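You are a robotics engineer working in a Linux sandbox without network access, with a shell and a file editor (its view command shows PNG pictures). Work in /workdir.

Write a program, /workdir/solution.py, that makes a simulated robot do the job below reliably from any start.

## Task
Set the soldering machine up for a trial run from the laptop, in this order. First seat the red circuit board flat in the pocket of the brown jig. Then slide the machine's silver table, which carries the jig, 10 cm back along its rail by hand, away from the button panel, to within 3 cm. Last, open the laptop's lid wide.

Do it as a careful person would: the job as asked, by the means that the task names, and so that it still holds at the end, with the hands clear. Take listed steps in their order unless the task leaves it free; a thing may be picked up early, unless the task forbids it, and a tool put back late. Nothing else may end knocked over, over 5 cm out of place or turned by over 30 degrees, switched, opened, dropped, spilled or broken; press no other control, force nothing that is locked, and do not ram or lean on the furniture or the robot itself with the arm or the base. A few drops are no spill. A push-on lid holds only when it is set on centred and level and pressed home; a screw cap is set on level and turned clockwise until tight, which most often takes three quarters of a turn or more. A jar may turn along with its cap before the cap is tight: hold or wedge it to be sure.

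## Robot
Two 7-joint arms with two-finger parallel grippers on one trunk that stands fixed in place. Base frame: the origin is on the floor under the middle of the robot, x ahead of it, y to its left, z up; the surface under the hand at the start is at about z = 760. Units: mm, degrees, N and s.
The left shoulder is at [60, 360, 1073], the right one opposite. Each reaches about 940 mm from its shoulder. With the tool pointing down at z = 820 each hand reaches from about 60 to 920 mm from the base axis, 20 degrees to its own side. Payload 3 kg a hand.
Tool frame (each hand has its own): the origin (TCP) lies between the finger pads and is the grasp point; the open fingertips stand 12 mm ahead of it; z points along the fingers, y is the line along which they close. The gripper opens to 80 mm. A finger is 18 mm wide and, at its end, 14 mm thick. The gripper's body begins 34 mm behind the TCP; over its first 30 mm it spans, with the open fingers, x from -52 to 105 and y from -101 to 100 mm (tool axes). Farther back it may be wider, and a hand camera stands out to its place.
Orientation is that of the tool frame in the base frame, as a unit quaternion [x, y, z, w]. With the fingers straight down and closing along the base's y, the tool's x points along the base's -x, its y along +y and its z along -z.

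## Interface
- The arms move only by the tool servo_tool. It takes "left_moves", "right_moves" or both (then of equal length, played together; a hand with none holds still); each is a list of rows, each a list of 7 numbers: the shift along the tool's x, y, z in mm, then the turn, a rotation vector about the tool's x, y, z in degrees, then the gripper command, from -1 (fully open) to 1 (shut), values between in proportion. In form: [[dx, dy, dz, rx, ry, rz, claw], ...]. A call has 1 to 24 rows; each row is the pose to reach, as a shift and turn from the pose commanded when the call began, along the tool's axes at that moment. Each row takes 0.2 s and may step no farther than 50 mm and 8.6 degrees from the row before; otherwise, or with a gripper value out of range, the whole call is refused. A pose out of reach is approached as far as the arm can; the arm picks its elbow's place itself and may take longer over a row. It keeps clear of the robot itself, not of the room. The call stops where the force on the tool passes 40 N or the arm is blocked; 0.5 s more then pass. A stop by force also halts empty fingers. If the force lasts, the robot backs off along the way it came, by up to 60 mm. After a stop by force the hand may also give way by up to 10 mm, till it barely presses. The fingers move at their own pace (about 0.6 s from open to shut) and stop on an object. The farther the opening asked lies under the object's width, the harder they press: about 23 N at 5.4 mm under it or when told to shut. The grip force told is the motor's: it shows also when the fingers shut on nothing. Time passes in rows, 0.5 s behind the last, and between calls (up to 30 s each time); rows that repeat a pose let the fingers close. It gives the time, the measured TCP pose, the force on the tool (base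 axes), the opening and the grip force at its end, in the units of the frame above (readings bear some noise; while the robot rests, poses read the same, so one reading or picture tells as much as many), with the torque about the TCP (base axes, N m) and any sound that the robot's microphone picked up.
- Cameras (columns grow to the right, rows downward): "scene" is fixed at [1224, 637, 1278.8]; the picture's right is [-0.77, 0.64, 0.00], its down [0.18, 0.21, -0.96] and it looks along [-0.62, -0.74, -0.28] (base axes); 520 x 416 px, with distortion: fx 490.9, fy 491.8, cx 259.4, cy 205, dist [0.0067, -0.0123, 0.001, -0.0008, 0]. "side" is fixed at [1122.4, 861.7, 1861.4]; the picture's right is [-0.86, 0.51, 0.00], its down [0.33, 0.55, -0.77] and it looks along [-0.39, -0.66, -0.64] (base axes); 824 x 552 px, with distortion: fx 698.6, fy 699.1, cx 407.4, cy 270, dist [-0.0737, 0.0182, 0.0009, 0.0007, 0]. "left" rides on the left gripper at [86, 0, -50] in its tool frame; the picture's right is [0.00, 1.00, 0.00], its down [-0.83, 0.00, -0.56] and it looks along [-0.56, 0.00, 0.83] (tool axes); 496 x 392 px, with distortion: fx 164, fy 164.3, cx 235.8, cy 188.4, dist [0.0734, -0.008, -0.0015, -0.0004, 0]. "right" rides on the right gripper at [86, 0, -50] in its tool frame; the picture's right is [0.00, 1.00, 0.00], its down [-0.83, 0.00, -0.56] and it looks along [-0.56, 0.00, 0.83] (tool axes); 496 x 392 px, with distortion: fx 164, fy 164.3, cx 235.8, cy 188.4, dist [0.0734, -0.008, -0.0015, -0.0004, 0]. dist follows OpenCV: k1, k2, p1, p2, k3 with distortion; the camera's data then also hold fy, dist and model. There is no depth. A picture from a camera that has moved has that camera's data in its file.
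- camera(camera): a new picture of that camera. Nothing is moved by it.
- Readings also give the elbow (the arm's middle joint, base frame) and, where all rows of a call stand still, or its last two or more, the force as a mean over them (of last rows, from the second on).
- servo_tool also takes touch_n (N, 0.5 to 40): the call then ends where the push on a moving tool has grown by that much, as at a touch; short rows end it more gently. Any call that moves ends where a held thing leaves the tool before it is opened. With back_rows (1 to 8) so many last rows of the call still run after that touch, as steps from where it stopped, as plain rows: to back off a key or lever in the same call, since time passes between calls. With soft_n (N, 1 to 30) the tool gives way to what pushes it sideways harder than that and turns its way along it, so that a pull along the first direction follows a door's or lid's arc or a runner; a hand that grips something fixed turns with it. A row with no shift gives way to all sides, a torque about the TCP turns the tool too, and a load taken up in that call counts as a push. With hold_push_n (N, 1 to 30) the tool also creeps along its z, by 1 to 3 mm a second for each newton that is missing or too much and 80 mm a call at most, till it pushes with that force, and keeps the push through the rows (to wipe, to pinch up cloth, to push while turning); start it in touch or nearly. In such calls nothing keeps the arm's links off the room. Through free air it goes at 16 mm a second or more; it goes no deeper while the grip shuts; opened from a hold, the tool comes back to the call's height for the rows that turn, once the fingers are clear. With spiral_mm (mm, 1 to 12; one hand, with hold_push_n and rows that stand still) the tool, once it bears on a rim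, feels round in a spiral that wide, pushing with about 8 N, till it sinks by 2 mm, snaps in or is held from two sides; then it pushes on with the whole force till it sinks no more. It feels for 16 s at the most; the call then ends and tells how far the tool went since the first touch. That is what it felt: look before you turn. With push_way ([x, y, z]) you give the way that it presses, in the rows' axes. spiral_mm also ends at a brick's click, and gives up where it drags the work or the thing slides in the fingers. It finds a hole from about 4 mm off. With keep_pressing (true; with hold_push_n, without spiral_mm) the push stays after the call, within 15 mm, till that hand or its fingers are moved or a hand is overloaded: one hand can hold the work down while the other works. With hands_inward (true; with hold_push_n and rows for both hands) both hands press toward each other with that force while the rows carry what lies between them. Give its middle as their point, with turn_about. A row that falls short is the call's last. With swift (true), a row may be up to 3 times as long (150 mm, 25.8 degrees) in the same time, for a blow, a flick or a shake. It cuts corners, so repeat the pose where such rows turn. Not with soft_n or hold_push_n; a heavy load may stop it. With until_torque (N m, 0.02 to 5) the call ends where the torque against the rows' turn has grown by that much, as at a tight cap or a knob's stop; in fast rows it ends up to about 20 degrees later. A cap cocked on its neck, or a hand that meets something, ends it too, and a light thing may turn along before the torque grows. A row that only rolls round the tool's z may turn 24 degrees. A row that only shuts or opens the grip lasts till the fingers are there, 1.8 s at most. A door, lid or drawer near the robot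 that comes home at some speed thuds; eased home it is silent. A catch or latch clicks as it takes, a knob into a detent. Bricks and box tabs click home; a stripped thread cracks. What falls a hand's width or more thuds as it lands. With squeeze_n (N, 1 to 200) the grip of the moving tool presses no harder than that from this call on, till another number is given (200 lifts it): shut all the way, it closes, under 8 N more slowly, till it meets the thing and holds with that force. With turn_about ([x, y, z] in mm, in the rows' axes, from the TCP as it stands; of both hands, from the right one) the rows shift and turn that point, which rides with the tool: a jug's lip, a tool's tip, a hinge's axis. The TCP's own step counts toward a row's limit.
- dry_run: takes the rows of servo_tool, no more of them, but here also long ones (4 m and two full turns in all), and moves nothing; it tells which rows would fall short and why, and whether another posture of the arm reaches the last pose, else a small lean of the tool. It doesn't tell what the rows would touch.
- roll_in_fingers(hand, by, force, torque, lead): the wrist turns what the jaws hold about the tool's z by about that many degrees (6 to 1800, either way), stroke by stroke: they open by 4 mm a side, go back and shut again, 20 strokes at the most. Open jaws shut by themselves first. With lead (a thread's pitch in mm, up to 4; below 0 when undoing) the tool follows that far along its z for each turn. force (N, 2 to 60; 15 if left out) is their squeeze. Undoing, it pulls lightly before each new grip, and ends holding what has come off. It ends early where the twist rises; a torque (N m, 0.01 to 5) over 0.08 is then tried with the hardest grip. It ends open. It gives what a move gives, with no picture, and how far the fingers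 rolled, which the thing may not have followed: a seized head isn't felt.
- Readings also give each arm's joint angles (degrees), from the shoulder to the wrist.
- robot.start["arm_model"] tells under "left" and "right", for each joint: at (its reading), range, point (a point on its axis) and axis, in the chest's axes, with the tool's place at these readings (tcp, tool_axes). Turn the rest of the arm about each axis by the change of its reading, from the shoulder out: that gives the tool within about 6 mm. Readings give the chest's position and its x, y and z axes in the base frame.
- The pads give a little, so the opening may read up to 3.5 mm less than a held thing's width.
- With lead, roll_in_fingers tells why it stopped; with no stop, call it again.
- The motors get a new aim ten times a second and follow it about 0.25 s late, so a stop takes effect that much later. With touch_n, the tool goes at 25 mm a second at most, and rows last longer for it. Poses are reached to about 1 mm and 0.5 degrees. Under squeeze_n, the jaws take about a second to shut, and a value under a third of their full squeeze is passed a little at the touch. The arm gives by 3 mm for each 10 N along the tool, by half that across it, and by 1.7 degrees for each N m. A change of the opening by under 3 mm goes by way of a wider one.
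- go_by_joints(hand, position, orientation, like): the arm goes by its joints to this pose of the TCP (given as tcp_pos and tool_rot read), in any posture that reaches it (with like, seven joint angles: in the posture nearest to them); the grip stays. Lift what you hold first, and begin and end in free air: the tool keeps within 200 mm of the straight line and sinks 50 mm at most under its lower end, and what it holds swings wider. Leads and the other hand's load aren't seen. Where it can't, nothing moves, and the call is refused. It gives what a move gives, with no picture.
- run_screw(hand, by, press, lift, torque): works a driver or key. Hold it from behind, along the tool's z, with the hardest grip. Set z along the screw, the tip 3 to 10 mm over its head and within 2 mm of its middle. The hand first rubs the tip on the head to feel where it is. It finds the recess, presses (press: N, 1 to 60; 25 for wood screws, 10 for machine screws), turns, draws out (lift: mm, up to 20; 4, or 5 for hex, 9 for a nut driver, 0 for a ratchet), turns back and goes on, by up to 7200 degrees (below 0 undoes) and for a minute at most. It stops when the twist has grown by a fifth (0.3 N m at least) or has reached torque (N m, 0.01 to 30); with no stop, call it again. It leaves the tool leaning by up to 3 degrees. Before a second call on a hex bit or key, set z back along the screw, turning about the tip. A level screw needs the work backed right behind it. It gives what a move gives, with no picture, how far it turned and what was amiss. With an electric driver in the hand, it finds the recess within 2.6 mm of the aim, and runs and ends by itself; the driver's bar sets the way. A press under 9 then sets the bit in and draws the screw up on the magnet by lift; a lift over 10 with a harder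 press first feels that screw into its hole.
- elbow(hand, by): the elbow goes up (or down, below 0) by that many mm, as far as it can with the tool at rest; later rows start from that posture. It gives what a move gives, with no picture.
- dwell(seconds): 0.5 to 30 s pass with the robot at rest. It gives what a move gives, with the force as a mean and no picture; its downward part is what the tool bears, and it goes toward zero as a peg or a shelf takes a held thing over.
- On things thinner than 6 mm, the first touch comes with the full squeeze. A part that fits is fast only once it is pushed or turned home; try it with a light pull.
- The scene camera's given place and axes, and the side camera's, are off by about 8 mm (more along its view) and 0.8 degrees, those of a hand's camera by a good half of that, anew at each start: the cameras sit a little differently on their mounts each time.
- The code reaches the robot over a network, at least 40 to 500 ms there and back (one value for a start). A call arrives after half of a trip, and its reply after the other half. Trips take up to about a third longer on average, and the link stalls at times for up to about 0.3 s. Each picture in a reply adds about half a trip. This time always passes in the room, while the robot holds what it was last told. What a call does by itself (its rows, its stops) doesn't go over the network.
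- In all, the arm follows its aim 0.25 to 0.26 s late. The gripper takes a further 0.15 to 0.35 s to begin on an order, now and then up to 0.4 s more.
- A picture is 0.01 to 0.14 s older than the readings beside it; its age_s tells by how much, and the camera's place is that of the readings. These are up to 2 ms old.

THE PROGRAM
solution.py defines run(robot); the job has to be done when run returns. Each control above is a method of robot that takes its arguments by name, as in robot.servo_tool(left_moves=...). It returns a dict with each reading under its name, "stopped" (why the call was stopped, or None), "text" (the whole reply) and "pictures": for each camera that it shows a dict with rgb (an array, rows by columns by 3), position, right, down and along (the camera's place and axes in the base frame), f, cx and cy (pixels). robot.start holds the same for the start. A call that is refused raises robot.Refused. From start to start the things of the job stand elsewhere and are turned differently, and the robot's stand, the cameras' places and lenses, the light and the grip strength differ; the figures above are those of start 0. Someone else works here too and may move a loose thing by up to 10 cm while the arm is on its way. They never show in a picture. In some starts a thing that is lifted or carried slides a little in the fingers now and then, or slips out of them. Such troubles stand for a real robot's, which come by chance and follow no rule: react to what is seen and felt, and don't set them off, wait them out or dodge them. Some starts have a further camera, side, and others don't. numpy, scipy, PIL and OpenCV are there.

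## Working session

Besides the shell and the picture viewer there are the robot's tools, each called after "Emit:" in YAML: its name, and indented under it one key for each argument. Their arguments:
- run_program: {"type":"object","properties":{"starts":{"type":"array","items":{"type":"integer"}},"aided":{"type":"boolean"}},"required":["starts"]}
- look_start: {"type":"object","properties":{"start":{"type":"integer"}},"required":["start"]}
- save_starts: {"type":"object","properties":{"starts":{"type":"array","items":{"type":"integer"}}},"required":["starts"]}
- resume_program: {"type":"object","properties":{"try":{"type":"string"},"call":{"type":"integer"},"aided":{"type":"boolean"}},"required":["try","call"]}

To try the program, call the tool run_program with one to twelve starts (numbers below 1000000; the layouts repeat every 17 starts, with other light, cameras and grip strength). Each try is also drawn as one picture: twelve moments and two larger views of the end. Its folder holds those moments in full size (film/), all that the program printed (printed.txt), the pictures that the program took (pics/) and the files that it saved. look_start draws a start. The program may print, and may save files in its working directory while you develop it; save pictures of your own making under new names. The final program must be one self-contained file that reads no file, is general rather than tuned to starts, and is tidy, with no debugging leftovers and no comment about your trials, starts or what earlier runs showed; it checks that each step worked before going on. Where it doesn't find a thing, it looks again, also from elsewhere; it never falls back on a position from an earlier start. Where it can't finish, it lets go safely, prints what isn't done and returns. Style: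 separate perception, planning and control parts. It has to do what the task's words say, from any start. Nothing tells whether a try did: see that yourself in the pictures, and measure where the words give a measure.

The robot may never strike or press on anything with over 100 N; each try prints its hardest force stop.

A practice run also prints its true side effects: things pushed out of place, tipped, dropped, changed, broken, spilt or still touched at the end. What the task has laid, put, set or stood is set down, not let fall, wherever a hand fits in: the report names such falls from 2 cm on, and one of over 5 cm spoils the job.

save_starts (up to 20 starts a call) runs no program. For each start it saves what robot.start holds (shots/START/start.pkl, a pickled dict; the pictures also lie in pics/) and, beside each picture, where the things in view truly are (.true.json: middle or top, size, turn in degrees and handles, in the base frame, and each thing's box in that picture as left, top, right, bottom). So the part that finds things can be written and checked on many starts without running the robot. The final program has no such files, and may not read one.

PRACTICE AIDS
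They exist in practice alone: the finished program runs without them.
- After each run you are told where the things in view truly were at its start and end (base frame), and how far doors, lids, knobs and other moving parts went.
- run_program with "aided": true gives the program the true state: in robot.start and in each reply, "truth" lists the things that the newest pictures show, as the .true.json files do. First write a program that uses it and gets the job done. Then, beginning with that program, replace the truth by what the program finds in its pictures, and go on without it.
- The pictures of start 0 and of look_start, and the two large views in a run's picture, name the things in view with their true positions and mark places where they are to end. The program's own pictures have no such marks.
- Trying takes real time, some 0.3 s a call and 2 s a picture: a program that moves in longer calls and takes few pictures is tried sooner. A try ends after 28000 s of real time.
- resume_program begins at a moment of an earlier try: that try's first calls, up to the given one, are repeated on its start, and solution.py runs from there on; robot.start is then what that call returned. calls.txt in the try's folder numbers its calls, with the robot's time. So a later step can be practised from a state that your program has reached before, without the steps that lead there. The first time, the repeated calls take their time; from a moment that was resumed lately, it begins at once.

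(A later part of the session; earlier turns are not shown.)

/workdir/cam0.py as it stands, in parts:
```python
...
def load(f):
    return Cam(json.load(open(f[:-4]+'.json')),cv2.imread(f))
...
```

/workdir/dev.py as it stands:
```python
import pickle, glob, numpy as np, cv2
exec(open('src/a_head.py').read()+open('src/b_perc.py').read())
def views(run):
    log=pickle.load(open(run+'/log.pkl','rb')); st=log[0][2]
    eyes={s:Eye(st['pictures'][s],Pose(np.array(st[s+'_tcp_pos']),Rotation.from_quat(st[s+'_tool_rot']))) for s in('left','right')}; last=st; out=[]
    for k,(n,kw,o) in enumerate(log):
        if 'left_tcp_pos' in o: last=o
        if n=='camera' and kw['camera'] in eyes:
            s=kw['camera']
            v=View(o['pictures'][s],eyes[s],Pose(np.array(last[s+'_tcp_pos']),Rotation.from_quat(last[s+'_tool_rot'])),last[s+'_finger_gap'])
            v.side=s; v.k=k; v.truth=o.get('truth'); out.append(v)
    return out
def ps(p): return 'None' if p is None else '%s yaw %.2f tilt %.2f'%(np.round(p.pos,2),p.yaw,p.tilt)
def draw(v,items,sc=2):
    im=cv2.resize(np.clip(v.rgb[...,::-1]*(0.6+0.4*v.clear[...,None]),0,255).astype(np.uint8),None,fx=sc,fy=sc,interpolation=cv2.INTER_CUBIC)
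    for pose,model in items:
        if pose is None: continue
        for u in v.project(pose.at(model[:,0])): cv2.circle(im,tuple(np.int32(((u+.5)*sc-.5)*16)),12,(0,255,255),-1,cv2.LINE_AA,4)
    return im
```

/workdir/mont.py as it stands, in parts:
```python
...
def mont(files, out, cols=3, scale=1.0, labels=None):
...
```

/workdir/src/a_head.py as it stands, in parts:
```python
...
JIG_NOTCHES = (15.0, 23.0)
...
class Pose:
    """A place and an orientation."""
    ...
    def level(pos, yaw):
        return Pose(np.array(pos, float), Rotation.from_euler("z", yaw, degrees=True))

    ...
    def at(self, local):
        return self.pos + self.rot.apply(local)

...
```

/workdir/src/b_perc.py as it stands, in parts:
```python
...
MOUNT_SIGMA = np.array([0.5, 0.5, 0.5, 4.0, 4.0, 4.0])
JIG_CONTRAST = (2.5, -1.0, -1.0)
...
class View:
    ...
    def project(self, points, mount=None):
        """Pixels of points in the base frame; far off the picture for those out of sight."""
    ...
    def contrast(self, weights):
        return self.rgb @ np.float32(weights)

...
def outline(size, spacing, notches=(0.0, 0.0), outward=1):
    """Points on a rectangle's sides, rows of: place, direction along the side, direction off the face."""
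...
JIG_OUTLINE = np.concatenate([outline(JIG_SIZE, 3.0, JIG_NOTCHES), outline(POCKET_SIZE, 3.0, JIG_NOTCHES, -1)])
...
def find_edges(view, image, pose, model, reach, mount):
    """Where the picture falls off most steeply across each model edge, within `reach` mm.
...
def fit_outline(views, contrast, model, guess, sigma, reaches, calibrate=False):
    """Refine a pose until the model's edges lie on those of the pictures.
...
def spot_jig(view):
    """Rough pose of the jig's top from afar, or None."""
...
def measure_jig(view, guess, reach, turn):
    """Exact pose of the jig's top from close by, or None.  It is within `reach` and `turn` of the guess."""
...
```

Emit:
run_program:
  starts: [0,1,12]
  aided: true

```text
start 0: the program ran to its end; ended at 506 s after 313 calls; force stops 0; side effects: none; picture: runs/008_start0/film.png
truly, at the start (base frame, mm): circuit board middle [265.0, 26.0, 766.0], turned 71.0 degrees; jig pocket top [780.0, 270.0, 960.0], turned -90.0 degrees; sliding table middle [854.0, 250.0, 929.0], slid to -0.0 (shut 0.0, open 380.0); laptop lid middle [802.0, -265.0, 791.0], turned to -0.0 degrees (shut 0.0, open 135.0); board jig middle [780.0, 270.0, 956.0], turned -90.0 degrees; blue in button middle [695.0, 237.0, 844.0], slid to -0.0 (shut 0.0, open 3.0); yellow reset button middle [695.0, 211.0, 812.0], slid to -0.0 (shut 0.0, open 3.0); white out button middle [695.0, 237.0, 812.0], slid to -0.0 (shut 0.0, open 3.0); table power switch middle [695.0, 27.0, 816.0], turned to 12.0 degrees (shut -12.0, open 12.0); red emergency stop middle [681.0, -2.0, 822.0], slid to 0.0 (shut 0.0, open 6.0); circuit board middle [535.0, 214.0, 769.0], turned -91.0 degrees; blue board tray middle [535.0, 122.0, 766.0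], turned -90.0 degrees
truly, at the end (base frame, mm): circuit board middle [780.0, 270.0, 966.0], turned 90.0 degrees; jig pocket top [781.0, 271.0, 960.0], turned -90.0 degrees; sliding table middle [854.0, 250.0, 929.0], slid to 0.0 (shut 0.0, open 380.0); laptop lid middle [802.0, -265.0, 791.0], turned to -0.0 degrees (shut 0.0, open 135.0); board jig middle [781.0, 271.0, 956.0], turned -90.0 degrees; blue in button middle [695.0, 237.0, 844.0], slid to -0.0 (shut 0.0, open 3.0); green cycle button middle [695.0, 212.0, 844.0], slid to -0.0 (shut 0.0, open 3.0); soldering iron middle [874.0, 479.0, 905.0], turned -90.0 degrees; white out button middle [695.0, 237.0, 812.0], slid to -0.0 (shut 0.0, open 3.0); yellow reset button middle [695.0, 211.0, 812.0], slid to -0.0 (shut 0.0, open 3.0); dross tray middle [1084.0, 428.0, 962.0], turned -90.0 degrees; table power switch middle [695.0, 27.0, 816.0], turned to 12.0 degrees (shut -12.0, open 12.0); tester lid middle [360.0, -460.0, 843.0], turned to -0.0 degrees (shut 0.0, open 105.0); red emergency stop middle [681.0, -2.0, 822.0], slid to 0.0 (shut 0.0, open 6.0); circuit board middle [535.0, 214.0, 769.0], turned -91.0 degrees
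truly, parts that move: sliding table slides from 0 (shut) to 380 (open) mm: -0 at the start, -0 to -0 on the way, 0 at the end; laptop lid turns from 0 (shut) to 135 (open) degrees: -0 at the start, -0 to -0 on the way, -0 at the end; blue in button slides from 0 (shut) to 3 (open) mm: -0 at the start, -0 to -0 on the way, -0 at the end; yellow reset button slides from 0 (shut) to 3 (open) mm: -0 at the start, -0 to -0 on the way, -0 at the end; white out button slides from 0 (shut) to 3 (open) mm: -0 at the start, -0 to -0 on the way, -0 at the end; table power switch turns from -12 (shut) to 12 (open) degrees: 12 at the start, 12 to 12 on the way, 12 at the end; red emergency stop slides from 0 (shut) to 6 (open) mm: 0 at the start, 0 to 0 on the way, 0 at the end; tester lid turns from 0 (shut) to 105 (open) degrees: -0 at the start, -0 to -0 on the way, -0 at the end

start 1: the program ran to its end; ended at 54 s after 41 calls; force stops 0; side effects: none; picture: runs/008_start1/film.png
truly, at the start (base frame, mm): circuit board middle [371.0, 11.0, 766.0], turned -168.0 degrees; jig pocket top [780.0, 170.0, 960.0], turned -90.0 degrees; sliding table middle [853.0, 150.0, 929.0], slid to -0.0 (shut 0.0, open 380.0); laptop lid middle [802.0, -365.0, 791.0], turned to -0.0 degrees (shut 0.0, open 135.0); board jig middle [780.0, 170.0, 956.0], turned -90.0 degrees; blue in button middle [694.0, 137.0, 844.0], slid to -0.0 (shut 0.0, open 3.0); green cycle button middle [694.0, 112.0, 844.0], slid to -0.0 (shut 0.0, open 3.0); soldering station switch middle [689.0, 513.0, 964.0], turned to -12.0 degrees (shut -12.0, open 12.0); circuit board middle [484.0, 142.0, 769.0], turned -91.0 degrees
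truly, at the end (base frame, mm): circuit board middle [371.0, 11.0, 766.0], turned -168.0 degrees; jig pocket top [780.0, 170.0, 960.0], turned -90.0 degrees; sliding table middle [853.0, 150.0, 929.0], slid to -0.0 (shut 0.0, open 380.0); laptop lid middle [802.0, -365.0, 791.0], turned to -0.0 degrees (shut 0.0, open 135.0); board jig middle [780.0, 170.0, 956.0], turned -90.0 degrees; blue in button middle [694.0, 137.0, 844.0], slid to -0.0 (shut 0.0, open 3.0); green cycle button middle [694.0, 112.0, 844.0], slid to -0.0 (shut 0.0, open 3.0); soldering iron middle [874.0, 379.0, 905.0], turned -90.0 degrees; white out button middle [694.0, 137.0, 812.0], slid to -0.0 (shut 0.0, open 3.0); yellow reset button middle [694.0, 111.0, 812.0], slid to -0.0 (shut 0.0, open 3.0); splash guard middle [1093.0, 314.0, 1013.0], turned to -0.0 degrees (shut 0.0, open 105.0); right brass roller brush middle [1084.0, 324.0, 993.0], turned to 0.0 degrees (shut 0.0, open 360.0); tester lid middle [361.0, -560.0, 843.0], turned to -0.0 degrees (shut 0.0, open 105.0); left brass roller brush middle [1084.0, 348.0, 993.0], turned to 0.0 degrees (shut 0.0, open 360.0)
truly, parts that move: sliding table slides from 0 (shut) to 380 (open) mm: -0 at the start, -0 to -0 on the way, -0 at the end; laptop lid turns from 0 (shut) to 135 (open) degrees: -0 at the start, -0 to -0 on the way, -0 at the end; blue in button slides from 0 (shut) to 3 (open) mm: -0 at the start, -0 to -0 on the way, -0 at the end; green cycle button slides from 0 (shut) to 3 (open) mm: -0 at the start, -0 to -0 on the way, -0 at the end; soldering station switch turns from -12 (shut) to 12 (open) degrees: -12 at the start, -12 to -12 on the way, -12 at the end; tester lid turns from 0 (shut) to 105 (open) degrees: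 -0 at the start, -0 to -0 on the way, -0 at the end; white out button slides from 0 (shut) to 3 (open) mm: -0 at the start, -0 to -0 on the way, -0 at the end; yellow reset button slides from 0 (shut) to 3 (open) mm: -0 at the start, -0 to -0 on the way, -0 at the end

start 12: the program ran to its end; ended at 162 s after 89 calls; force stops 0; side effects: none; picture: runs/008_start12/film.png
truly, at the start (base frame, mm): circuit board middle [240.0, 169.0, 766.0], turned -94.0 degrees; jig pocket top [780.0, 320.0, 960.0], turned -90.0 degrees; sliding table middle [853.0, 300.0, 929.0], slid to -0.0 (shut 0.0, open 380.0); laptop lid middle [802.0, -215.0, 791.0], turned to -0.0 degrees (shut 0.0, open 135.0); board jig middle [780.0, 320.0, 956.0], turned -90.0 degrees; green cycle button middle [694.0, 262.0, 844.0], slid to -0.0 (shut 0.0, open 3.0); rubber stamp middle [515.0, -250.0, 794.0], turned -85.0 degrees; blue in button middle [694.0, 287.0, 844.0], slid to -0.0 (shut 0.0, open 3.0); blue board tray middle [386.0, 200.0, 766.0], turned -90.0 degrees; circuit board middle [386.0, 292.0, 769.0], turned -91.0 degrees; yellow reset button middle [694.0, 261.0, 812.0], slid to -0.0 (shut 0.0, open 3.0); ink pad middle [535.0, -355.0, 766.0], turned -88.0 degrees
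truly, at the end (base frame, mm): circuit board middle [881.0, 320.0, 966.0], turned -90.0 degrees; jig pocket top [880.0, 320.0, 960.0], turned -90.0 degrees; sliding table middle [954.0, 300.0, 929.0], slid to 100.0 (shut 0.0, open 380.0); laptop lid middle [963.0, -274.0, 873.0], turned to 127.5 degrees (shut 0.0, open 135.0); laptop middle [804.0, -215.0, 772.0], turned -110.0 degrees; enter key middle [789.0, -342.0, 785.0], slid to -0.0 (shut 0.0, open 2.0); usb lead middle [730.0, -26.0, 768.0]; usb plug middle [850.0, -47.0, 772.0], turned 160.0 degrees; red emergency stop middle [681.0, 48.0, 822.0], slid to 0.0 (shut 0.0, open 6.0); barrel plug middle [809.0, -401.0, 773.0], turned -20.0 degrees; rubber stamp middle [515.0, -250.0, 794.0], turned -85.0 degrees; job card middle [530.0, -110.0, 761.0], turned -93.0 degrees; ink pad middle [535.0, -355.0, 766.0], turned -88.0 degrees; circuit board middle [386.0, 292.0, 769.0], turned -91.0 degrees; pen middle [550.0, 420.0, 765.0], turned -8.0 degrees; blue board tray middle [386.0, 200.0, 766.0], turned -90.0 degrees
truly, parts that move: sliding table slides from 0 (shut) to 380 (open) mm: -0 at the start, -0 to 100 on the way, 100 at the end; laptop lid turns from 0 (shut) to 135 (open) degrees: -0 at the start, -0 to 127.5 on the way, 127.5 at the end; green cycle button slides from 0 (shut) to 3 (open) mm: -0 at the start, -0 to -0 on the way, -0 at the end; blue in button slides from 0 (shut) to 3 (open) mm: -0 at the start, -0 to -0 on the way, -0 at the end; yellow reset button slides from 0 (shut) to 3 (open) mm: -0 at the start, -0 to -0 on the way, -0 at the end; tester lid turns from 0 (shut) to 105 (open) degrees: -0 at the start, -0 to -0 on the way, -0 at the end; test button slides from 0 (shut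) to 3 (open) mm: -0 at the start, -0 to -0 on the way, -0 at the end; white out button slides from 0 (shut) to 3 (open) mm: -0 at the start, -0 to -0 on the way, -0 at the end
```

```bash
cd /workdir && for s in 12 1; do echo == $s; cat runs/008_start$s/log.txt; done; echo == 0; head -70 runs/008_start0/log.txt
```

```text
== 12
DBG jig [779.89 320.03 971.02] yaw -0.09 tilt 0.00 [ 0.07  0.14  0.5   0.9   3.75 -6.06]
DBG spot [240.6 166.8 772. ] yaw -10.00 tilt 0.00
DBG close 110.0 [238.93 169.11 772.35] yaw -3.86 tilt 0.42
DBG close 22.0 [239.08 169.09 771.23] yaw -3.82 tilt 0.38
DBG down False [239.2  169.1  770.97] yaw -3.83 tilt 0.26 [238.7 169.3 776.1] yaw 176.33 tilt 0.47
DBG held [-1.01  0.18  5.5 ] yaw -179.90 tilt 0.26 71.2
DBG held [-1.24 -0.31  5.77] yaw -179.91 tilt 0.18 71.2
DBG held [-1.6   0.48  5.82] yaw -179.95 tilt 0.17 71.2
DBG lower 22.0 [ 0.01  0.84 28.76] yaw -0.07 tilt 0.17 0.89 None
DBG held [-0.46  0.14  5.15] yaw -179.94 tilt 0.56 71.2
DBG lower 9.0 [-1.13 -0.5  15.43] yaw -0.09 tilt 0.56 1.19 None
DBG held [-0.68  0.37  5.26] yaw -179.83 tilt 0.53 71.2
DBG lower 9.0 [ 0.27  0.16 16.14] yaw 0.27 tilt 0.40 0.44 None
DBG held [0.23 0.76 5.38] yaw -179.99 tilt 0.46 71.2
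DBG lower 1.2 [-0.47  0.94  7.8 ] yaw -0.14 tilt 0.15 1.05 None
DBG held [-0.58  0.21  5.51] yaw -179.96 tilt 0.43 71.2
DBG lower 1.2 [-0.36 -0.53  7.88] yaw -0.07 tilt 0.15 0.58 None
DBG held [-0.59  0.12  5.37] yaw -179.92 tilt 0.44 71.2
DBG lower 1.2 [ 0.84 -0.21  8.01] yaw -0.10 tilt 0.04 0.91 stopped in row 2 (left hand): the force on the tool changed by as much as was asked; the commanded pose now lies on the row's line, as far along as the tool got
DBG held [-1.12  0.25  5.46] yaw -179.93 tilt 0.44 71.2
DBG lower 1.2 [0.28 0.12 7.73] yaw -0.09 tilt 0.07 0.33 None
DBG seat [ 0.05 -0.   -0.31] yaw -0.29 tilt 0.17
DBG way 100.0
DBG way -0.6889469856237156
DBG seat after [-1.12 -0.43  1.81] yaw -0.67 tilt 1.26
DBG lid [ 809.52 -221.87  788.69] yaw -19.99 tilt 0.00
DBG edge [ 675.72 -279.6   796.18] yaw -19.99 tilt 0.00 [-2.57984391 -1.40799071 -7.71398798]
DBG arc 1.1188621261988347 None [4.7, 65.5, -16.8, 49.8, -42.7, 11.4, -26.0]
DBG angle 128 [ 899.47 -254.6   791.18] yaw -19.99 tilt 0.00
Done: the board is seated, the table is slid back and the laptop is open.
== 1
Not done: seat the board, slide the table back, open the laptop (the jig was not found).
== 0
DBG jig [780.78 269.76 970.74] yaw 0.28 tilt 0.00 [ 0.06 -0.11  0.28 -2.24 -1.4   3.38]
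DBG spot [263.3  24.2 772. ] yaw -20.00 tilt 0.00
DBG close 110.0 [264.43  26.24 771.87] yaw -18.69 tilt 0.16
DBG close 22.0 [303.03 -25.46 770.84] yaw -19.85 tilt 0.39
DBG close 22.0 [303.47 -26.31 770.24] yaw -20.04 tilt 0.32
DBG down False [303.89 -26.48 770.16] yaw -20.13 tilt 0.23 [304.1 -27.2 774.6] yaw 160.19 tilt 0.26
DBG held [1.1  0.14 4.67] yaw -179.79 tilt 0.13 70.9
DBG lost 70.9
DBG spot None
DBG spot None
DBG spot None
DBG spot None
DBG spot None
DBG spot None
DBG spot None
DBG spot None
DBG spot None
DBG spot [762.   266.7  982.74] yaw -90.00 tilt 0.00
DBG close 110.0 [773.51 276.39 981.49] yaw -89.55 tilt 2.38
DBG close 22.0 [780.2  271.09 970.42] yaw -179.97 tilt 0.50
DBG close 22.0 [779.66 270.64 970.57] yaw 0.08 tilt 0.45
DBG down True [779.81 270.77 969.86] yaw 0.11 tilt 0.23 [779.5 270.1 984.5] yaw -179.77 tilt 0.41
DBG down True [779.88 270.66 969.95] yaw 0.17 tilt 0.23 [780.  273.3 984.2] yaw 179.66 tilt 0.11
DBG down True [780.03 270.51 970.11] yaw 0.10 tilt 0.18 [779.5 268.5 984.5] yaw 180.00 tilt 0.34
DBG down True [779.94 270.26 969.83] yaw 0.11 tilt 0.28 [802.4 270.8 984.2] yaw 180.00 tilt 0.34
DBG down True [779.93 270.61 970.18] yaw 0.15 tilt 0.26 [757.  270.1 984.3] yaw -179.89 tilt 0.23
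DBG lost 79.6
DBG spot None
DBG spot None
DBG spot None
DBG spot None
DBG spot None
DBG spot None
DBG spot None
DBG spot None
DBG spot None
DBG spot [761.2  264.8  982.74] yaw -90.00 tilt 0.00
DBG close 110.0 [773.95 279.29 982.47] yaw -90.67 tilt 12.64
DBG close 22.0 [780.21 270.94 970.27] yaw -179.93 tilt 0.32
DBG close 22.0 [779.57 270.49 970.19] yaw 0.07 tilt 0.40
DBG down True [779.81 270.42 970.04] yaw 0.15 tilt 0.21 [779.4 270.3 984.5] yaw 179.89 tilt 0.57
DBG down True [779.64 270.4  969.97] yaw 0.11 tilt 0.23 [779.5 272.2 984.4] yaw -179.66 tilt 0.32
DBG down True [779.57 270.38 969.96] yaw 0.14 tilt 0.20 [779.6 268.3 984.3] yaw -179.77 tilt 0.26
DBG down True [779.72 270.45 969.82] yaw 0.12 tilt 0.17 [801.6 270.9 984.3] yaw 179.89 tilt 0.16
DBG down True [779.77 270.58 970.2 ] yaw 0.12 tilt 0.12 [757.2 270.7 984.3] yaw -179.54 tilt 0.26
DBG lost 79.6
DBG spot None
DBG spot None
DBG spot None
DBG spot None
DBG spot None
DBG spot None
DBG spot None
DBG spot None
DBG spot None
DBG spot [759.7  265.   982.74] yaw -90.00 tilt 0.00
DBG close 110.0 [773.88 279.31 981.74] yaw -90.68 tilt 12.28
DBG close 22.0 [780.38 271.11 970.3 ] yaw -179.85 tilt 0.44
DBG close 22.0 [779.91 270.64 970.23] yaw 0.06 tilt 0.38
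DBG down True [780.13 270.58 969.95] yaw 0.10 tilt 0.26 [780.2 271.2 984.2] yaw -180.00 tilt 0.16
DBG down True [780.04 270.65 970.07] yaw 0.09 tilt 0.23 [780.5 272.4 984.3] yaw -179.77 tilt 0.16
DBG down True [780.22 270.62 970.07] yaw 0.11 tilt 0.21 [779.7 269.  984.4] yaw 179.66 tilt 0.11
DBG down True [780.25 270.33 969.76] yaw 0.20 tilt 0.16 [802.5 271.5 984.5] yaw 179.54 tilt 0.26
DBG down True [780.17 270.7  969.89] yaw 0.20 tilt 0.26 [756.9 270.1 984.3] yaw -179.89 tilt 0.47
DBG lost 79.6
DBG spot None
DBG spot None
DBG spot None
DBG spot None
DBG spot None
```

```bash
cd /workdir && ls runs/008_start1/pics runs/008_start0/pics | head -60; cat mont.py crop.py; head -40 runs/008_start1/calls.txt | cut -c1-200
```

```text
runs/008_start0/pics:
000_left.json
000_left.png
000_right.json
000_right.png
000_scene.json
000_scene.png
000_side.json
000_side.png
003_left.json
003_left.png
006_left.json
006_left.png
008_left.json
008_left.png
011_left.json
011_left.png
013_left.json
013_left.png
016_left.json
016_left.png
020_left.json
020_left.png
022_left.json
022_left.png
025_left.json
025_left.png
028_left.json
028_left.png
033_left.json
033_left.png
037_left.json
037_left.png
044_left.json
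044_left.png
051_left.json
051_left.png
054_left.json
054_left.png
057_left.json
057_left.png
059_left.json
059_left.png
062_left.json
062_left.png
064_left.json
064_left.png
067_left.json
067_left.png
069_left.json
069_left.png
072_left.json
072_left.png
074_left.json
074_left.png
077_left.json
077_left.png
079_left.json
079_left.png
082_left.json
import sys, cv2, numpy as np
def mont(files, out, cols=3, scale=1.0, labels=None):
    ims=[cv2.imread(f) if isinstance(f,str) else f for f in files]
    ims=[cv2.resize(i,None,fx=scale,fy=scale,interpolation=cv2.INTER_CUBIC if scale>1 else cv2.INTER_AREA) for i in ims]
    h=max(i.shape[0] for i in ims); w=max(i.shape[1] for i in ims)
    rows=(len(ims)+cols-1)//cols
    M=np.zeros((rows*h,cols*w,3),np.uint8)
    for k,i in enumerate(ims):
        r,c=divmod(k,cols); M[r*h:r*h+i.shape[0],c*w:c*w+i.shape[1]]=i
        lab=labels[k] if labels else (files[k][-28:] if isinstance(files[k],str) else str(k))
        cv2.putText(M,str(lab),(c*w+4,r*h+14),cv2.FONT_HERSHEY_SIMPLEX,0.45,(0,255,255),1)
    cv2.imwrite(out,M)
if __name__=='__main__':
    mont(sys.argv[4:],sys.argv[1],int(sys.argv[2]),float(sys.argv[3]))
import sys, cv2
from mont import mont
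# out cols scale x0 y0 x1 y1 files
out,cols,sc=sys.argv[1],int(sys.argv[2]),float(sys.argv[3]); x0,y0,x1,y1=map(int,sys.argv[4:8]); fs=sys.argv[8:]
mont([cv2.imread(f)[y0:y1,x0:x1] for f in fs],out,cols,sc,[f[-26:] for f in fs])
1 2.0 s servo_tool
2 3.2 s servo_tool
3 3.2 s camera
4 5.3 s servo_tool
5 5.3 s camera
6 7.6 s servo_tool
7 7.7 s camera
8 9.9 s servo_tool
9 9.9 s camera
10 12.1 s servo_tool
11 12.2 s camera
12 14.2 s servo_tool
13 14.2 s camera
14 17.2 s servo_tool
15 19.8 s servo_tool
16 19.8 s camera
17 22.0 s servo_tool
18 22.1 s camera
19 24.4 s servo_tool
20 24.5 s camera
21 26.7 s servo_tool
22 26.7 s camera
23 28.9 s servo_tool
24 29.0 s camera
25 30.9 s servo_tool
26 31.0 s camera
27 34.1 s servo_tool
28 37.0 s servo_tool
29 37.0 s camera
30 40.2 s servo_tool
31 40.3 s camera
32 41.8 s servo_tool
33 45.0 s servo_tool
34 45.0 s camera
35 48.3 s servo_tool
36 48.3 s camera
37 49.8 s servo_tool
38 50.6 s servo_tool
39 51.8 s servo_tool
40 52.6 s servo_tool
```

```bash
cd /workdir && python3 mont.py v/a.png 3 0.8 runs/008_start1/pics/0{03,05,07,09,11,13}_left.png runs/008_start0/pics/0{33,37,44}_left.png
```

```text
[ WARN:0@0.033] global loadsave.cpp:275 findDecoder imread_('runs/008_start1/pics/005_left.png'): can't open/read file: check file path/integrity
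[ WARN:0@0.034] global loadsave.cpp:275 findDecoder imread_('runs/008_start1/pics/007_left.png'): can't open/read file: check file path/integrity
[ WARN:0@0.034] global loadsave.cpp:275 findDecoder imread_('runs/008_start1/pics/009_left.png'): can't open/read file: check file path/integrity
[ WARN:0@0.034] global loadsave.cpp:275 findDecoder imread_('runs/008_start1/pics/011_left.png'): can't open/read file: check file path/integrity
Traceback (most recent call last):
  File "/workdir/mont.py", line 14, in <module>
    mont(sys.argv[4:],sys.argv[1],int(sys.argv[2]),float(sys.argv[3]))
    ~~~~^^^^^^^^^^^^^^^^^^^^^^^^^^^^^^^^^^^^^^^^^^^^^^^^^^^^^^^^^^^^^^
  File "/workdir/mont.py", line 4, in mont
    ims=[cv2.resize(i,None,fx=scale,fy=scale,interpolation=cv2.INTER_CUBIC if scale>1 else cv2.INTER_AREA) for i in ims]
         ~~~~~~~~~~^^^^^^^^^^^^^^^^^^^^^^^^^^^^^^^^^^^^^^^^^^^^^^^^^^^^^^^^^^^^^^^^^^^^^^^^^^^^^^^^^^^^^^^
cv2.error: OpenCV(4.12.0) /io/opencv/modules/imgproc/src/resize.cpp:4208: error: (-215:Assertion failed) !ssize.empty() in function 'resize'
```

View /workdir/v/a.png

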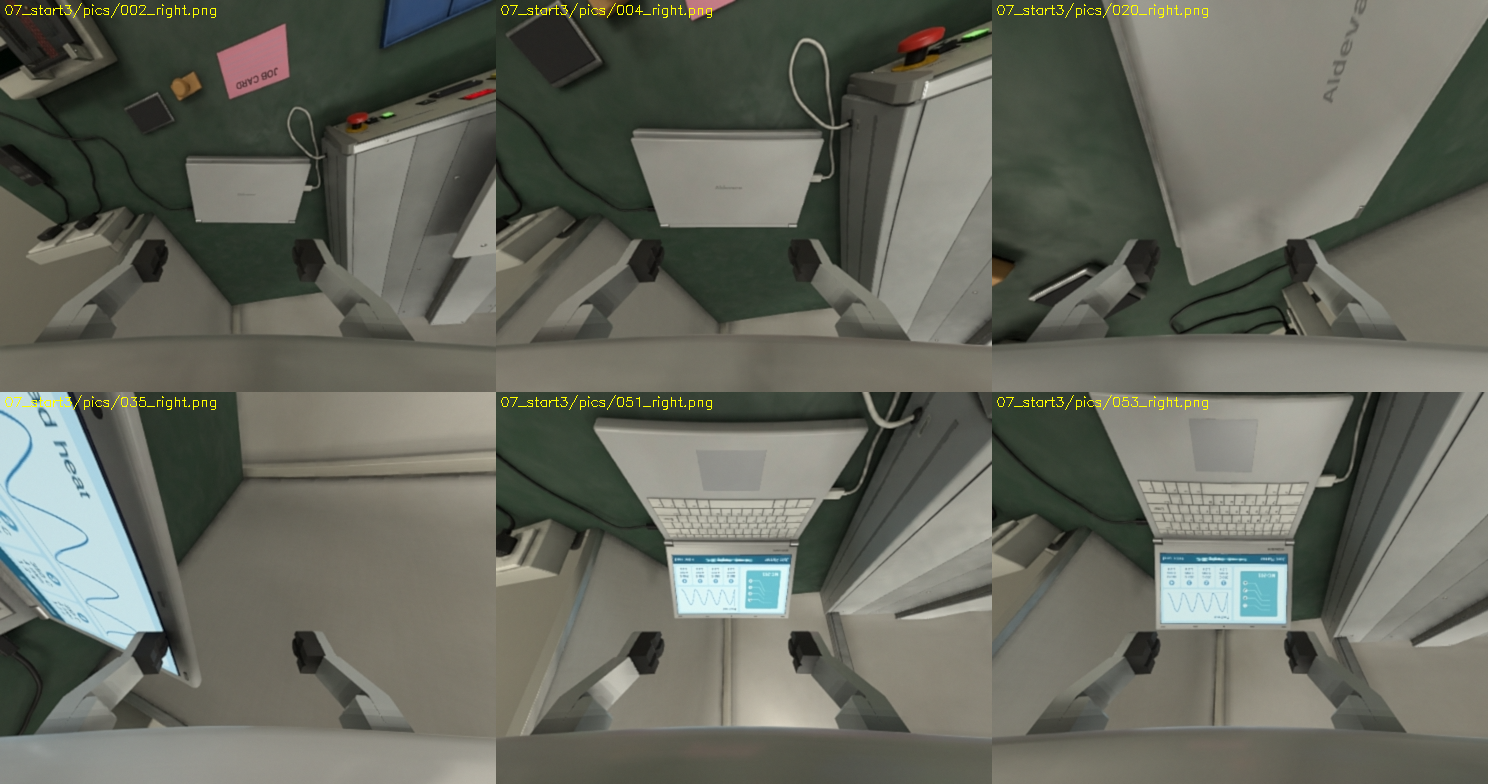

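```bash
cd /workdir && ls runs/008_start1/pics/*.png | xargs -n1 basename | tr '\n' ' '; python3 mont.py v/a.png 3 0.7 $(ls runs/008_start1/pics/*_left.png | sed -n 2,7p) runs/008_start0/pics/0{33,37,44}_left.png
```

```text
000_left.png 000_right.png 000_scene.png 000_side.png 003_left.png 006_left.png 008_left.png 010_left.png 013_left.png 015_left.png 019_left.png 021_left.png 024_left.png 026_left.png 028_left.png 031_left.png 035_left.png 037_left.png 041_left.png 043_left.png 
```

View /workdir/v/a.png

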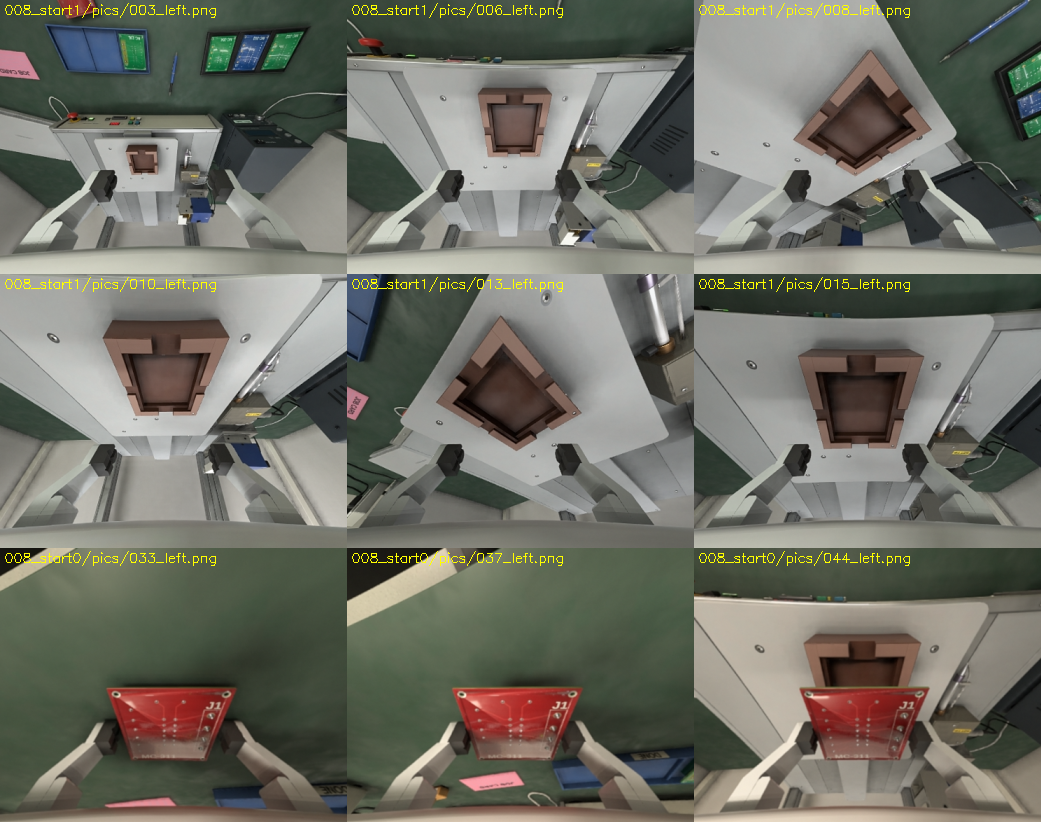

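```bash
cd /workdir && cat > d1.py <<'E'
from dev import *
from mont import mont
V=views('runs/008_start1')
v=V[0]; r=spot_jig(v); print(ps(r))
j=measure_jig(V[1],r if abs(r.yaw)<90 else r,35,14); print(ps(j))
vs=V[1:6]
for reaches in [(5,3,2,1.2,1.2),(8,5,3,2,1.2,1.2)]:
    p,m,q=fit_outline(vs, JIG_CONTRAST, JIG_OUTLINE, j, (10, 10, 10, 0.02, 0.02, 3),reaches, calibrate=True)
    print(ps(p),m.round(2),q)
vs[0].eye.mount=m
mont([draw(v,[(p,JIG_OUTLINE)],2)[60:560,250:750] for v in vs],'v/a.png',3,0.8)
for v in vs:
    print(fit_outline([v], JIG_CONTRAST, JIG_OUTLINE, p, (.01,.01,.01,.001,.001,.001),(1.2,))[2])
E
python3 d1.py
```

```text
[774.  163.7 972. ] yaw 0.00 tilt 0.00
[780.45 166.84 969.93] yaw -0.15 tilt 0.00
[780.3  169.95 972.52] yaw -0.04 tilt 0.00 [-0.16  0.36  0.    1.82  0.74 -1.92] 0.5627906976744186
[780.32 169.97 972.45] yaw -0.06 tilt 0.00 [-0.15  0.36  0.02  1.83  0.72 -1.87] 0.5802325581395349
0.6104651162790697
0.563953488372093
0.6453488372093024
0.563953488372093
0.47674418604651164
```

View /workdir/v/a.png

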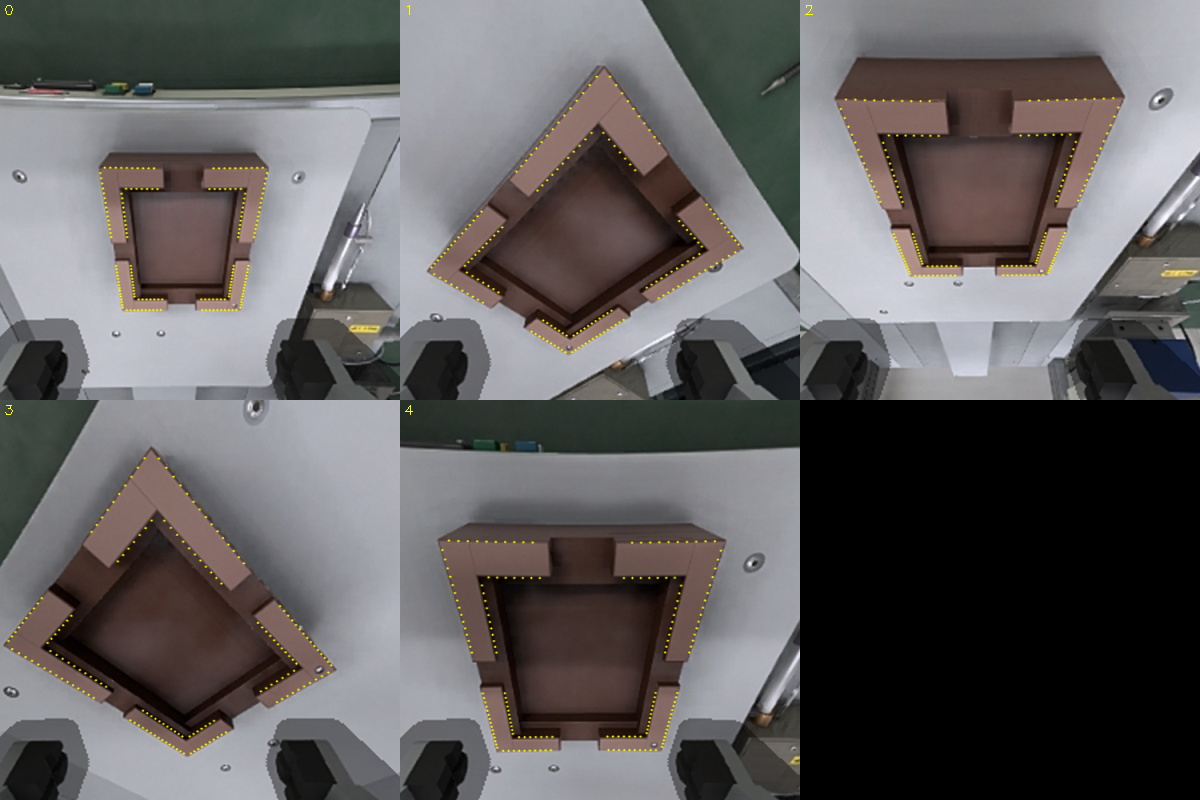

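```bash
cd /workdir && cat > d1.py <<'E'
from dev import *
from mont import mont
V=views('runs/008_start1')
v=V[0]; r=spot_jig(v); 
j=measure_jig(V[1],r,35,14)
vs=V[1:6]
p,m,q=fit_outline(vs, JIG_CONTRAST, JIG_OUTLINE, j, (10, 10, 10, 0.02, 0.02, 3),(8,5,3,2,1.2,1.2), calibrate=True)
vs[0].eye.mount=m
ims=[]
for v in (vs[4],vs[2]):
    pts,found,n,ins=find_edges(v,v.contrast(JIG_CONTRAST),p,JIG_OUTLINE,1.2,m)
    miss=((v.project(p.at(pts))-found)*n).sum(1)
    print(len(pts),ins,np.round(miss,1))
    c=v.contrast(JIG_CONTRAST); im=cv2.cvtColor(np.clip(c*1.3,0,255).astype(np.uint8),cv2.COLOR_GRAY2BGR)
    sc=3; im=cv2.resize(im,None,fx=sc,fy=sc,interpolation=cv2.INTER_CUBIC)
    for u,mm in zip(found,miss): cv2.circle(im,tuple(np.int32(((u+.5)*sc-.5)*16)),20,(0,255,0) if abs(mm)<1 else (0,0,255),-1,cv2.LINE_AA,4)
    ims.append(im[150:800,400:1050])
mont(ims,'v/a.png',2,1)
print(vs[0].eye.gains)
E
python3 d1.py
```

```text
106 172 [-0.4 -0.5 -0.6 -0.5 -0.2 -0.1 -0.4 -0.4 -0.1 -0.2 -0.2 -0.   0.4  0.2
  0.1 -0.   0.   0.2  0.1  0.1  0.1  0.4  0.3  0.1  0.2 -0.1 -0.1  0.
 -0.  -0.2 -0.1  0.  -0.1 -0.2 -0.1  0.2  0.2 -0.   0.2  0.4  0.4  0.4
  0.2  0.4  0.4  0.3  0.4  0.5  0.2  0.1  0.2  0.3  0.3  0.2  0.1  0.1
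  0.1  0.1  0.1  0.1  0.2  0.1  0.2  0.2  0.2  0.1  0.4  0.5  0.6  0.6
  0.5  0.4 -0.2  0.1  0.1  0.  -0.2 -0.2  1.7  1.7  1.6  1.6  1.6  1.6
  1.6  1.2  1.1  1.   1.   1.   1.   1.   1.   1.   1.   1.   1.   1.1
  1.1  1.1  1.2  1.2  1.2  1.1  1.2  1. ]
136 172 [-0.   0.1  0.   0.1  0.2  0.1  0.   0.1  0.   0.1  0.1 -0.   0.  -0.1
  0.   0.1  0.1  0.1  0.1  0.2  0.2  0.1  0.1  0.1  0.2  0.4  0.5  0.1
  0.   0.   0.1  0.1 -0.   0.1  0.2  0.2  0.1  0.1  0.2  0.  -0.   0.1
  0.2  0.2  0.2  0.2  0.2  0.2  0.2  0.2  0.3  0.4  0.4  0.1  0.   0.
  0.1  0.3  0.2  0.1 -0.  -0.2  0.1  0.4  0.1  0.2  0.1  0.  -0.1 -0.1
 -0.   0.1  0.1 -0.1 -0.1 -0.  -0.1 -0.1 -0.1 -0.2 -0.   0.1 -0.  -0.1
 -0.   0.1  0.1  0.2  0.   0.2 -0.6 -1.1  1.6  1.2  1.2  1.2  1.2  1.2
  1.2  1.1  1.   1.2  1.2  1.   1.   1.   1.   1.   1.   0.9  0.7  1.2
  1.1  1.1  1.   1.   1.1  1.1  1.2  1.2  1.2  1.2  0.5  0.4  0.4  0.5
  0.5  0.5  0.4  0.4  0.4  0.5  0.5  0.4  0.4  0.5]
[0.98738218 0.98836669 1.04421068]
```

View /workdir/v/a.png

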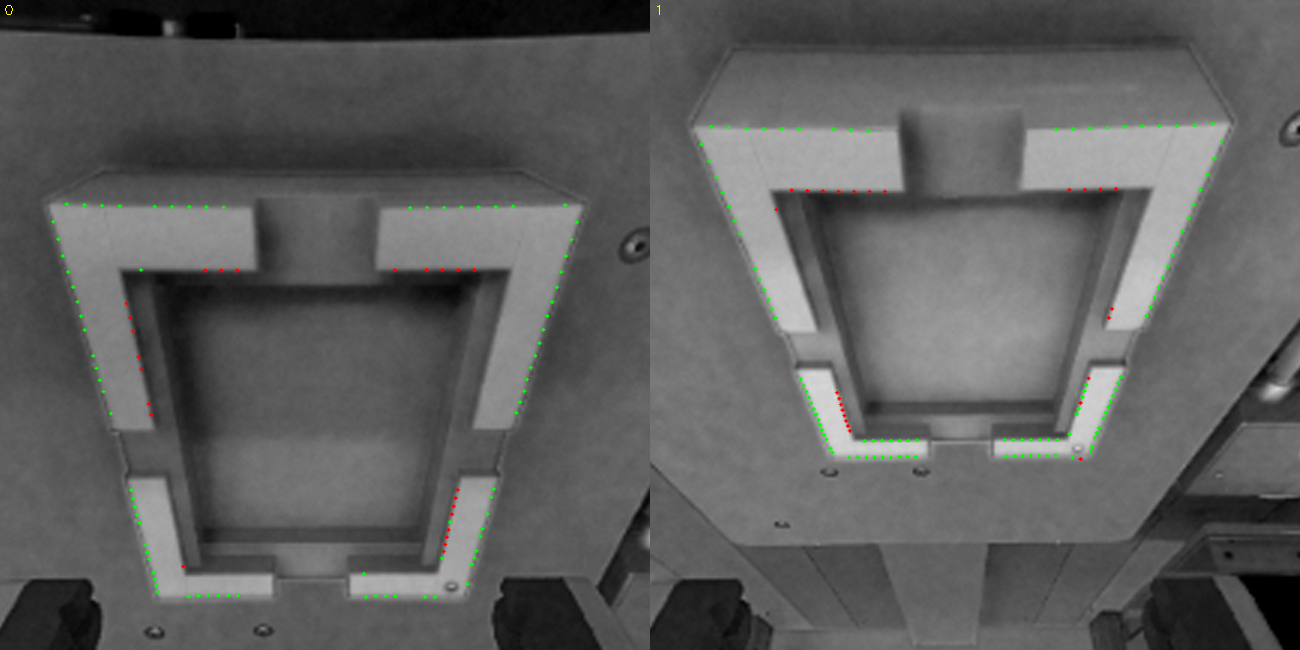

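```bash
cd /workdir && python3 - <<'E'
import json,glob
for s in range(17):
    out={}
    for f in glob.glob(f'shots/{s}/pics/*.true.json'):
        d=json.load(open(f))
        items=d if isinstance(d,list) else d.get('things',d)
        for t in (items if isinstance(items,list) else items.values()):
            n=t.get('name')
            if n in('jig pocket','board jig','laptop lid','sliding table') or (n=='circuit board' and abs(t.get('middle',[0,0,0])[2]-766)<1):
                out[n]=t.get('size')
    print(s,out)
E
head -c 600 shots/1/pics/000_left.true.json
```

```text
0 {'jig pocket': [74.0, 90.0], 'sliding table': None, 'laptop lid': None, 'board jig': [95.0, 114.0, 32.0]}
1 {'jig pocket': [74.0, 90.0], 'sliding table': None, 'laptop lid': None, 'board jig': [95.0, 114.0, 32.0]}
2 {'jig pocket': [74.0, 90.0], 'sliding table': None, 'laptop lid': None, 'board jig': [95.0, 114.0, 32.0]}
3 {'jig pocket': [74.0, 90.0], 'sliding table': None, 'laptop lid': None, 'board jig': [95.0, 114.0, 32.0]}
4 {'jig pocket': [74.0, 90.0], 'sliding table': None, 'laptop lid': None, 'board jig': [95.0, 114.0, 32.0]}
5 {'jig pocket': [74.0, 90.0], 'sliding table': None, 'laptop lid': None, 'board jig': [95.0, 114.0, 32.0]}
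6 {'jig pocket': [74.0, 90.0], 'sliding table': None, 'laptop lid': None, 'board jig': [95.0, 114.0, 32.0]}
7 {'jig pocket': [74.0, 90.0], 'sliding table': None, 'laptop lid': None, 'board jig': [95.0, 114.0, 32.0]}
8 {'jig pocket': [74.0, 90.0], 'sliding table': None, 'laptop lid': None, 'board jig': [95.0, 114.0, 32.0]}
9 {'jig pocket': [74.0, 90.0], 'sliding table': None, 'laptop lid': None, 'board jig': [95.0, 114.0, 32.0]}
10 {'jig pocket': [74.0, 90.0], 'sliding table': None, 'laptop lid': None, 'board jig': [95.0, 114.0, 32.0]}
11 {'jig pocket': [74.0, 90.0], 'sliding table': None, 'laptop lid': None, 'board jig': [95.0, 114.0, 32.0]}
12 {'jig pocket': [74.0, 90.0], 'sliding table': None, 'laptop lid': None, 'board jig': [95.0, 114.0, 32.0]}
13 {'jig pocket': [74.0, 90.0], 'sliding table': None, 'laptop lid': None, 'board jig': [95.0, 114.0, 32.0]}
14 {'jig pocket': [74.0, 90.0], 'sliding table': None, 'laptop lid': None, 'board jig': [95.0, 114.0, 32.0]}
15 {'jig pocket': [74.0, 90.0], 'sliding table': None, 'laptop lid': None, 'board jig': [95.0, 114.0, 32.0]}
16 {'jig pocket': [74.0, 90.0], 'sliding table': None, 'laptop lid': None}
{"time_s": 0.0, "things": [{"name": "circuit board", "centre": [371.0, 11.0, 766.0], "size": [72.0, 88.0, 12.0], "yaw": -168.0, "tilt": 0, "foot_top_z": [760.0, 772.0], "box": [119, -21, 180, 49]}, {"name": "jig pocket", "top": [780.0, 170.0, 960.0], "size": [74.0, 90.0], "yaw": -90.0}, {"name": "sliding table", "centre": [853.0, 150.0, 929.0], "moves": "slides", "axis": [1.0, 0.0, 0.0], "now": -0.0, "shut_open": [0.0, 380.0], "box": [169, 196, 278, 268]}, {"name": "laptop lid", "centre": [802.0, -365.0, 791.0], "handles": [[710.0, -331.0, 791.0]], "moves": "turns", "axis": [0.35, 0.94, 0.0], 
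```

```bash
cd /workdir && cat > d2.py <<'E'
from dev import *
import sys
def model(o,i): return np.concatenate([outline(o, 3.0, JIG_NOTCHES), outline(i, 3.0, JIG_NOTCHES, -1)])
for run,y in (('runs/008_start0',270),('runs/008_start1',170),('runs/008_start12',320)):
    V=views(run)
    j=measure_jig(V[1],spot_jig(V[0]),35,14); vs=V[1:6]
    M=model((114,95),(90.6,74.6))
    p,m,q=fit_outline(vs, JIG_CONTRAST, M, j, (10, 10, 10, 0.02, 0.02, 3),(8,5,3,2,2), calibrate=True)
    E=[find_edges(v,v.contrast(JIG_CONTRAST),p,M,2.0,m) for v in vs]
    def res(x):
        pose=Pose.level(x[:3],x[3]); out=[]
        for v,(pts,f,n,_) in zip(vs,E):
            q=pts.copy()
            for ax,val,k in((0,57,10),(1,47.5,11),(0,45.3,12),(1,37.3,13)):
                s=np.abs(np.abs(pts[:,ax])-val)<1e-6; q[s,ax]=np.sign(pts[s,ax])*x[k]/2
            out.append(((v.project(pose.at(q),x[4:10])-f)*n).sum(1))
        return np.concatenate(out+[x[4:10]/MOUNT_SIGMA*0.3])
    r=least_squares(res,np.r_[p.pos,p.yaw,m,114,95,90.6,74.6],loss='soft_l1',f_scale=0.3)
    print(run,q,r.x.round(2),np.std(r.fun))
E
python3 d2.py
```

```text
runs/008_start0 0.8267441860465117 [ 7.8069e+02  2.6976e+02  9.7138e+02 -2.7000e-01  2.0000e-02 -4.0000e-01
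  7.3000e-01 -1.5700e+00 -1.0300e+00  4.3500e+00  1.1235e+02  9.3680e+01
  8.9840e+01  7.4270e+01] 0.1910569170845159
runs/008_start1 0.7941860465116279 [ 7.8039e+02  1.6987e+02  9.7259e+02  1.0000e-02 -3.4000e-01  4.2000e-01
 -3.0000e-02  1.6400e+00  2.5000e-01 -1.2900e+00  1.1371e+02  9.4330e+01
  9.1440e+01  7.5420e+01] 0.23272341235916683
runs/008_start12 0.7930232558139535 [ 7.7985e+02  3.2010e+02  9.7202e+02  2.1000e-01  0.0000e+00  3.0000e-01
  3.4000e-01  5.2000e-01  4.2100e+00 -5.6200e+00  1.1273e+02  9.3820e+01
  9.0030e+01  7.4500e+01] 0.2239349613435149
```

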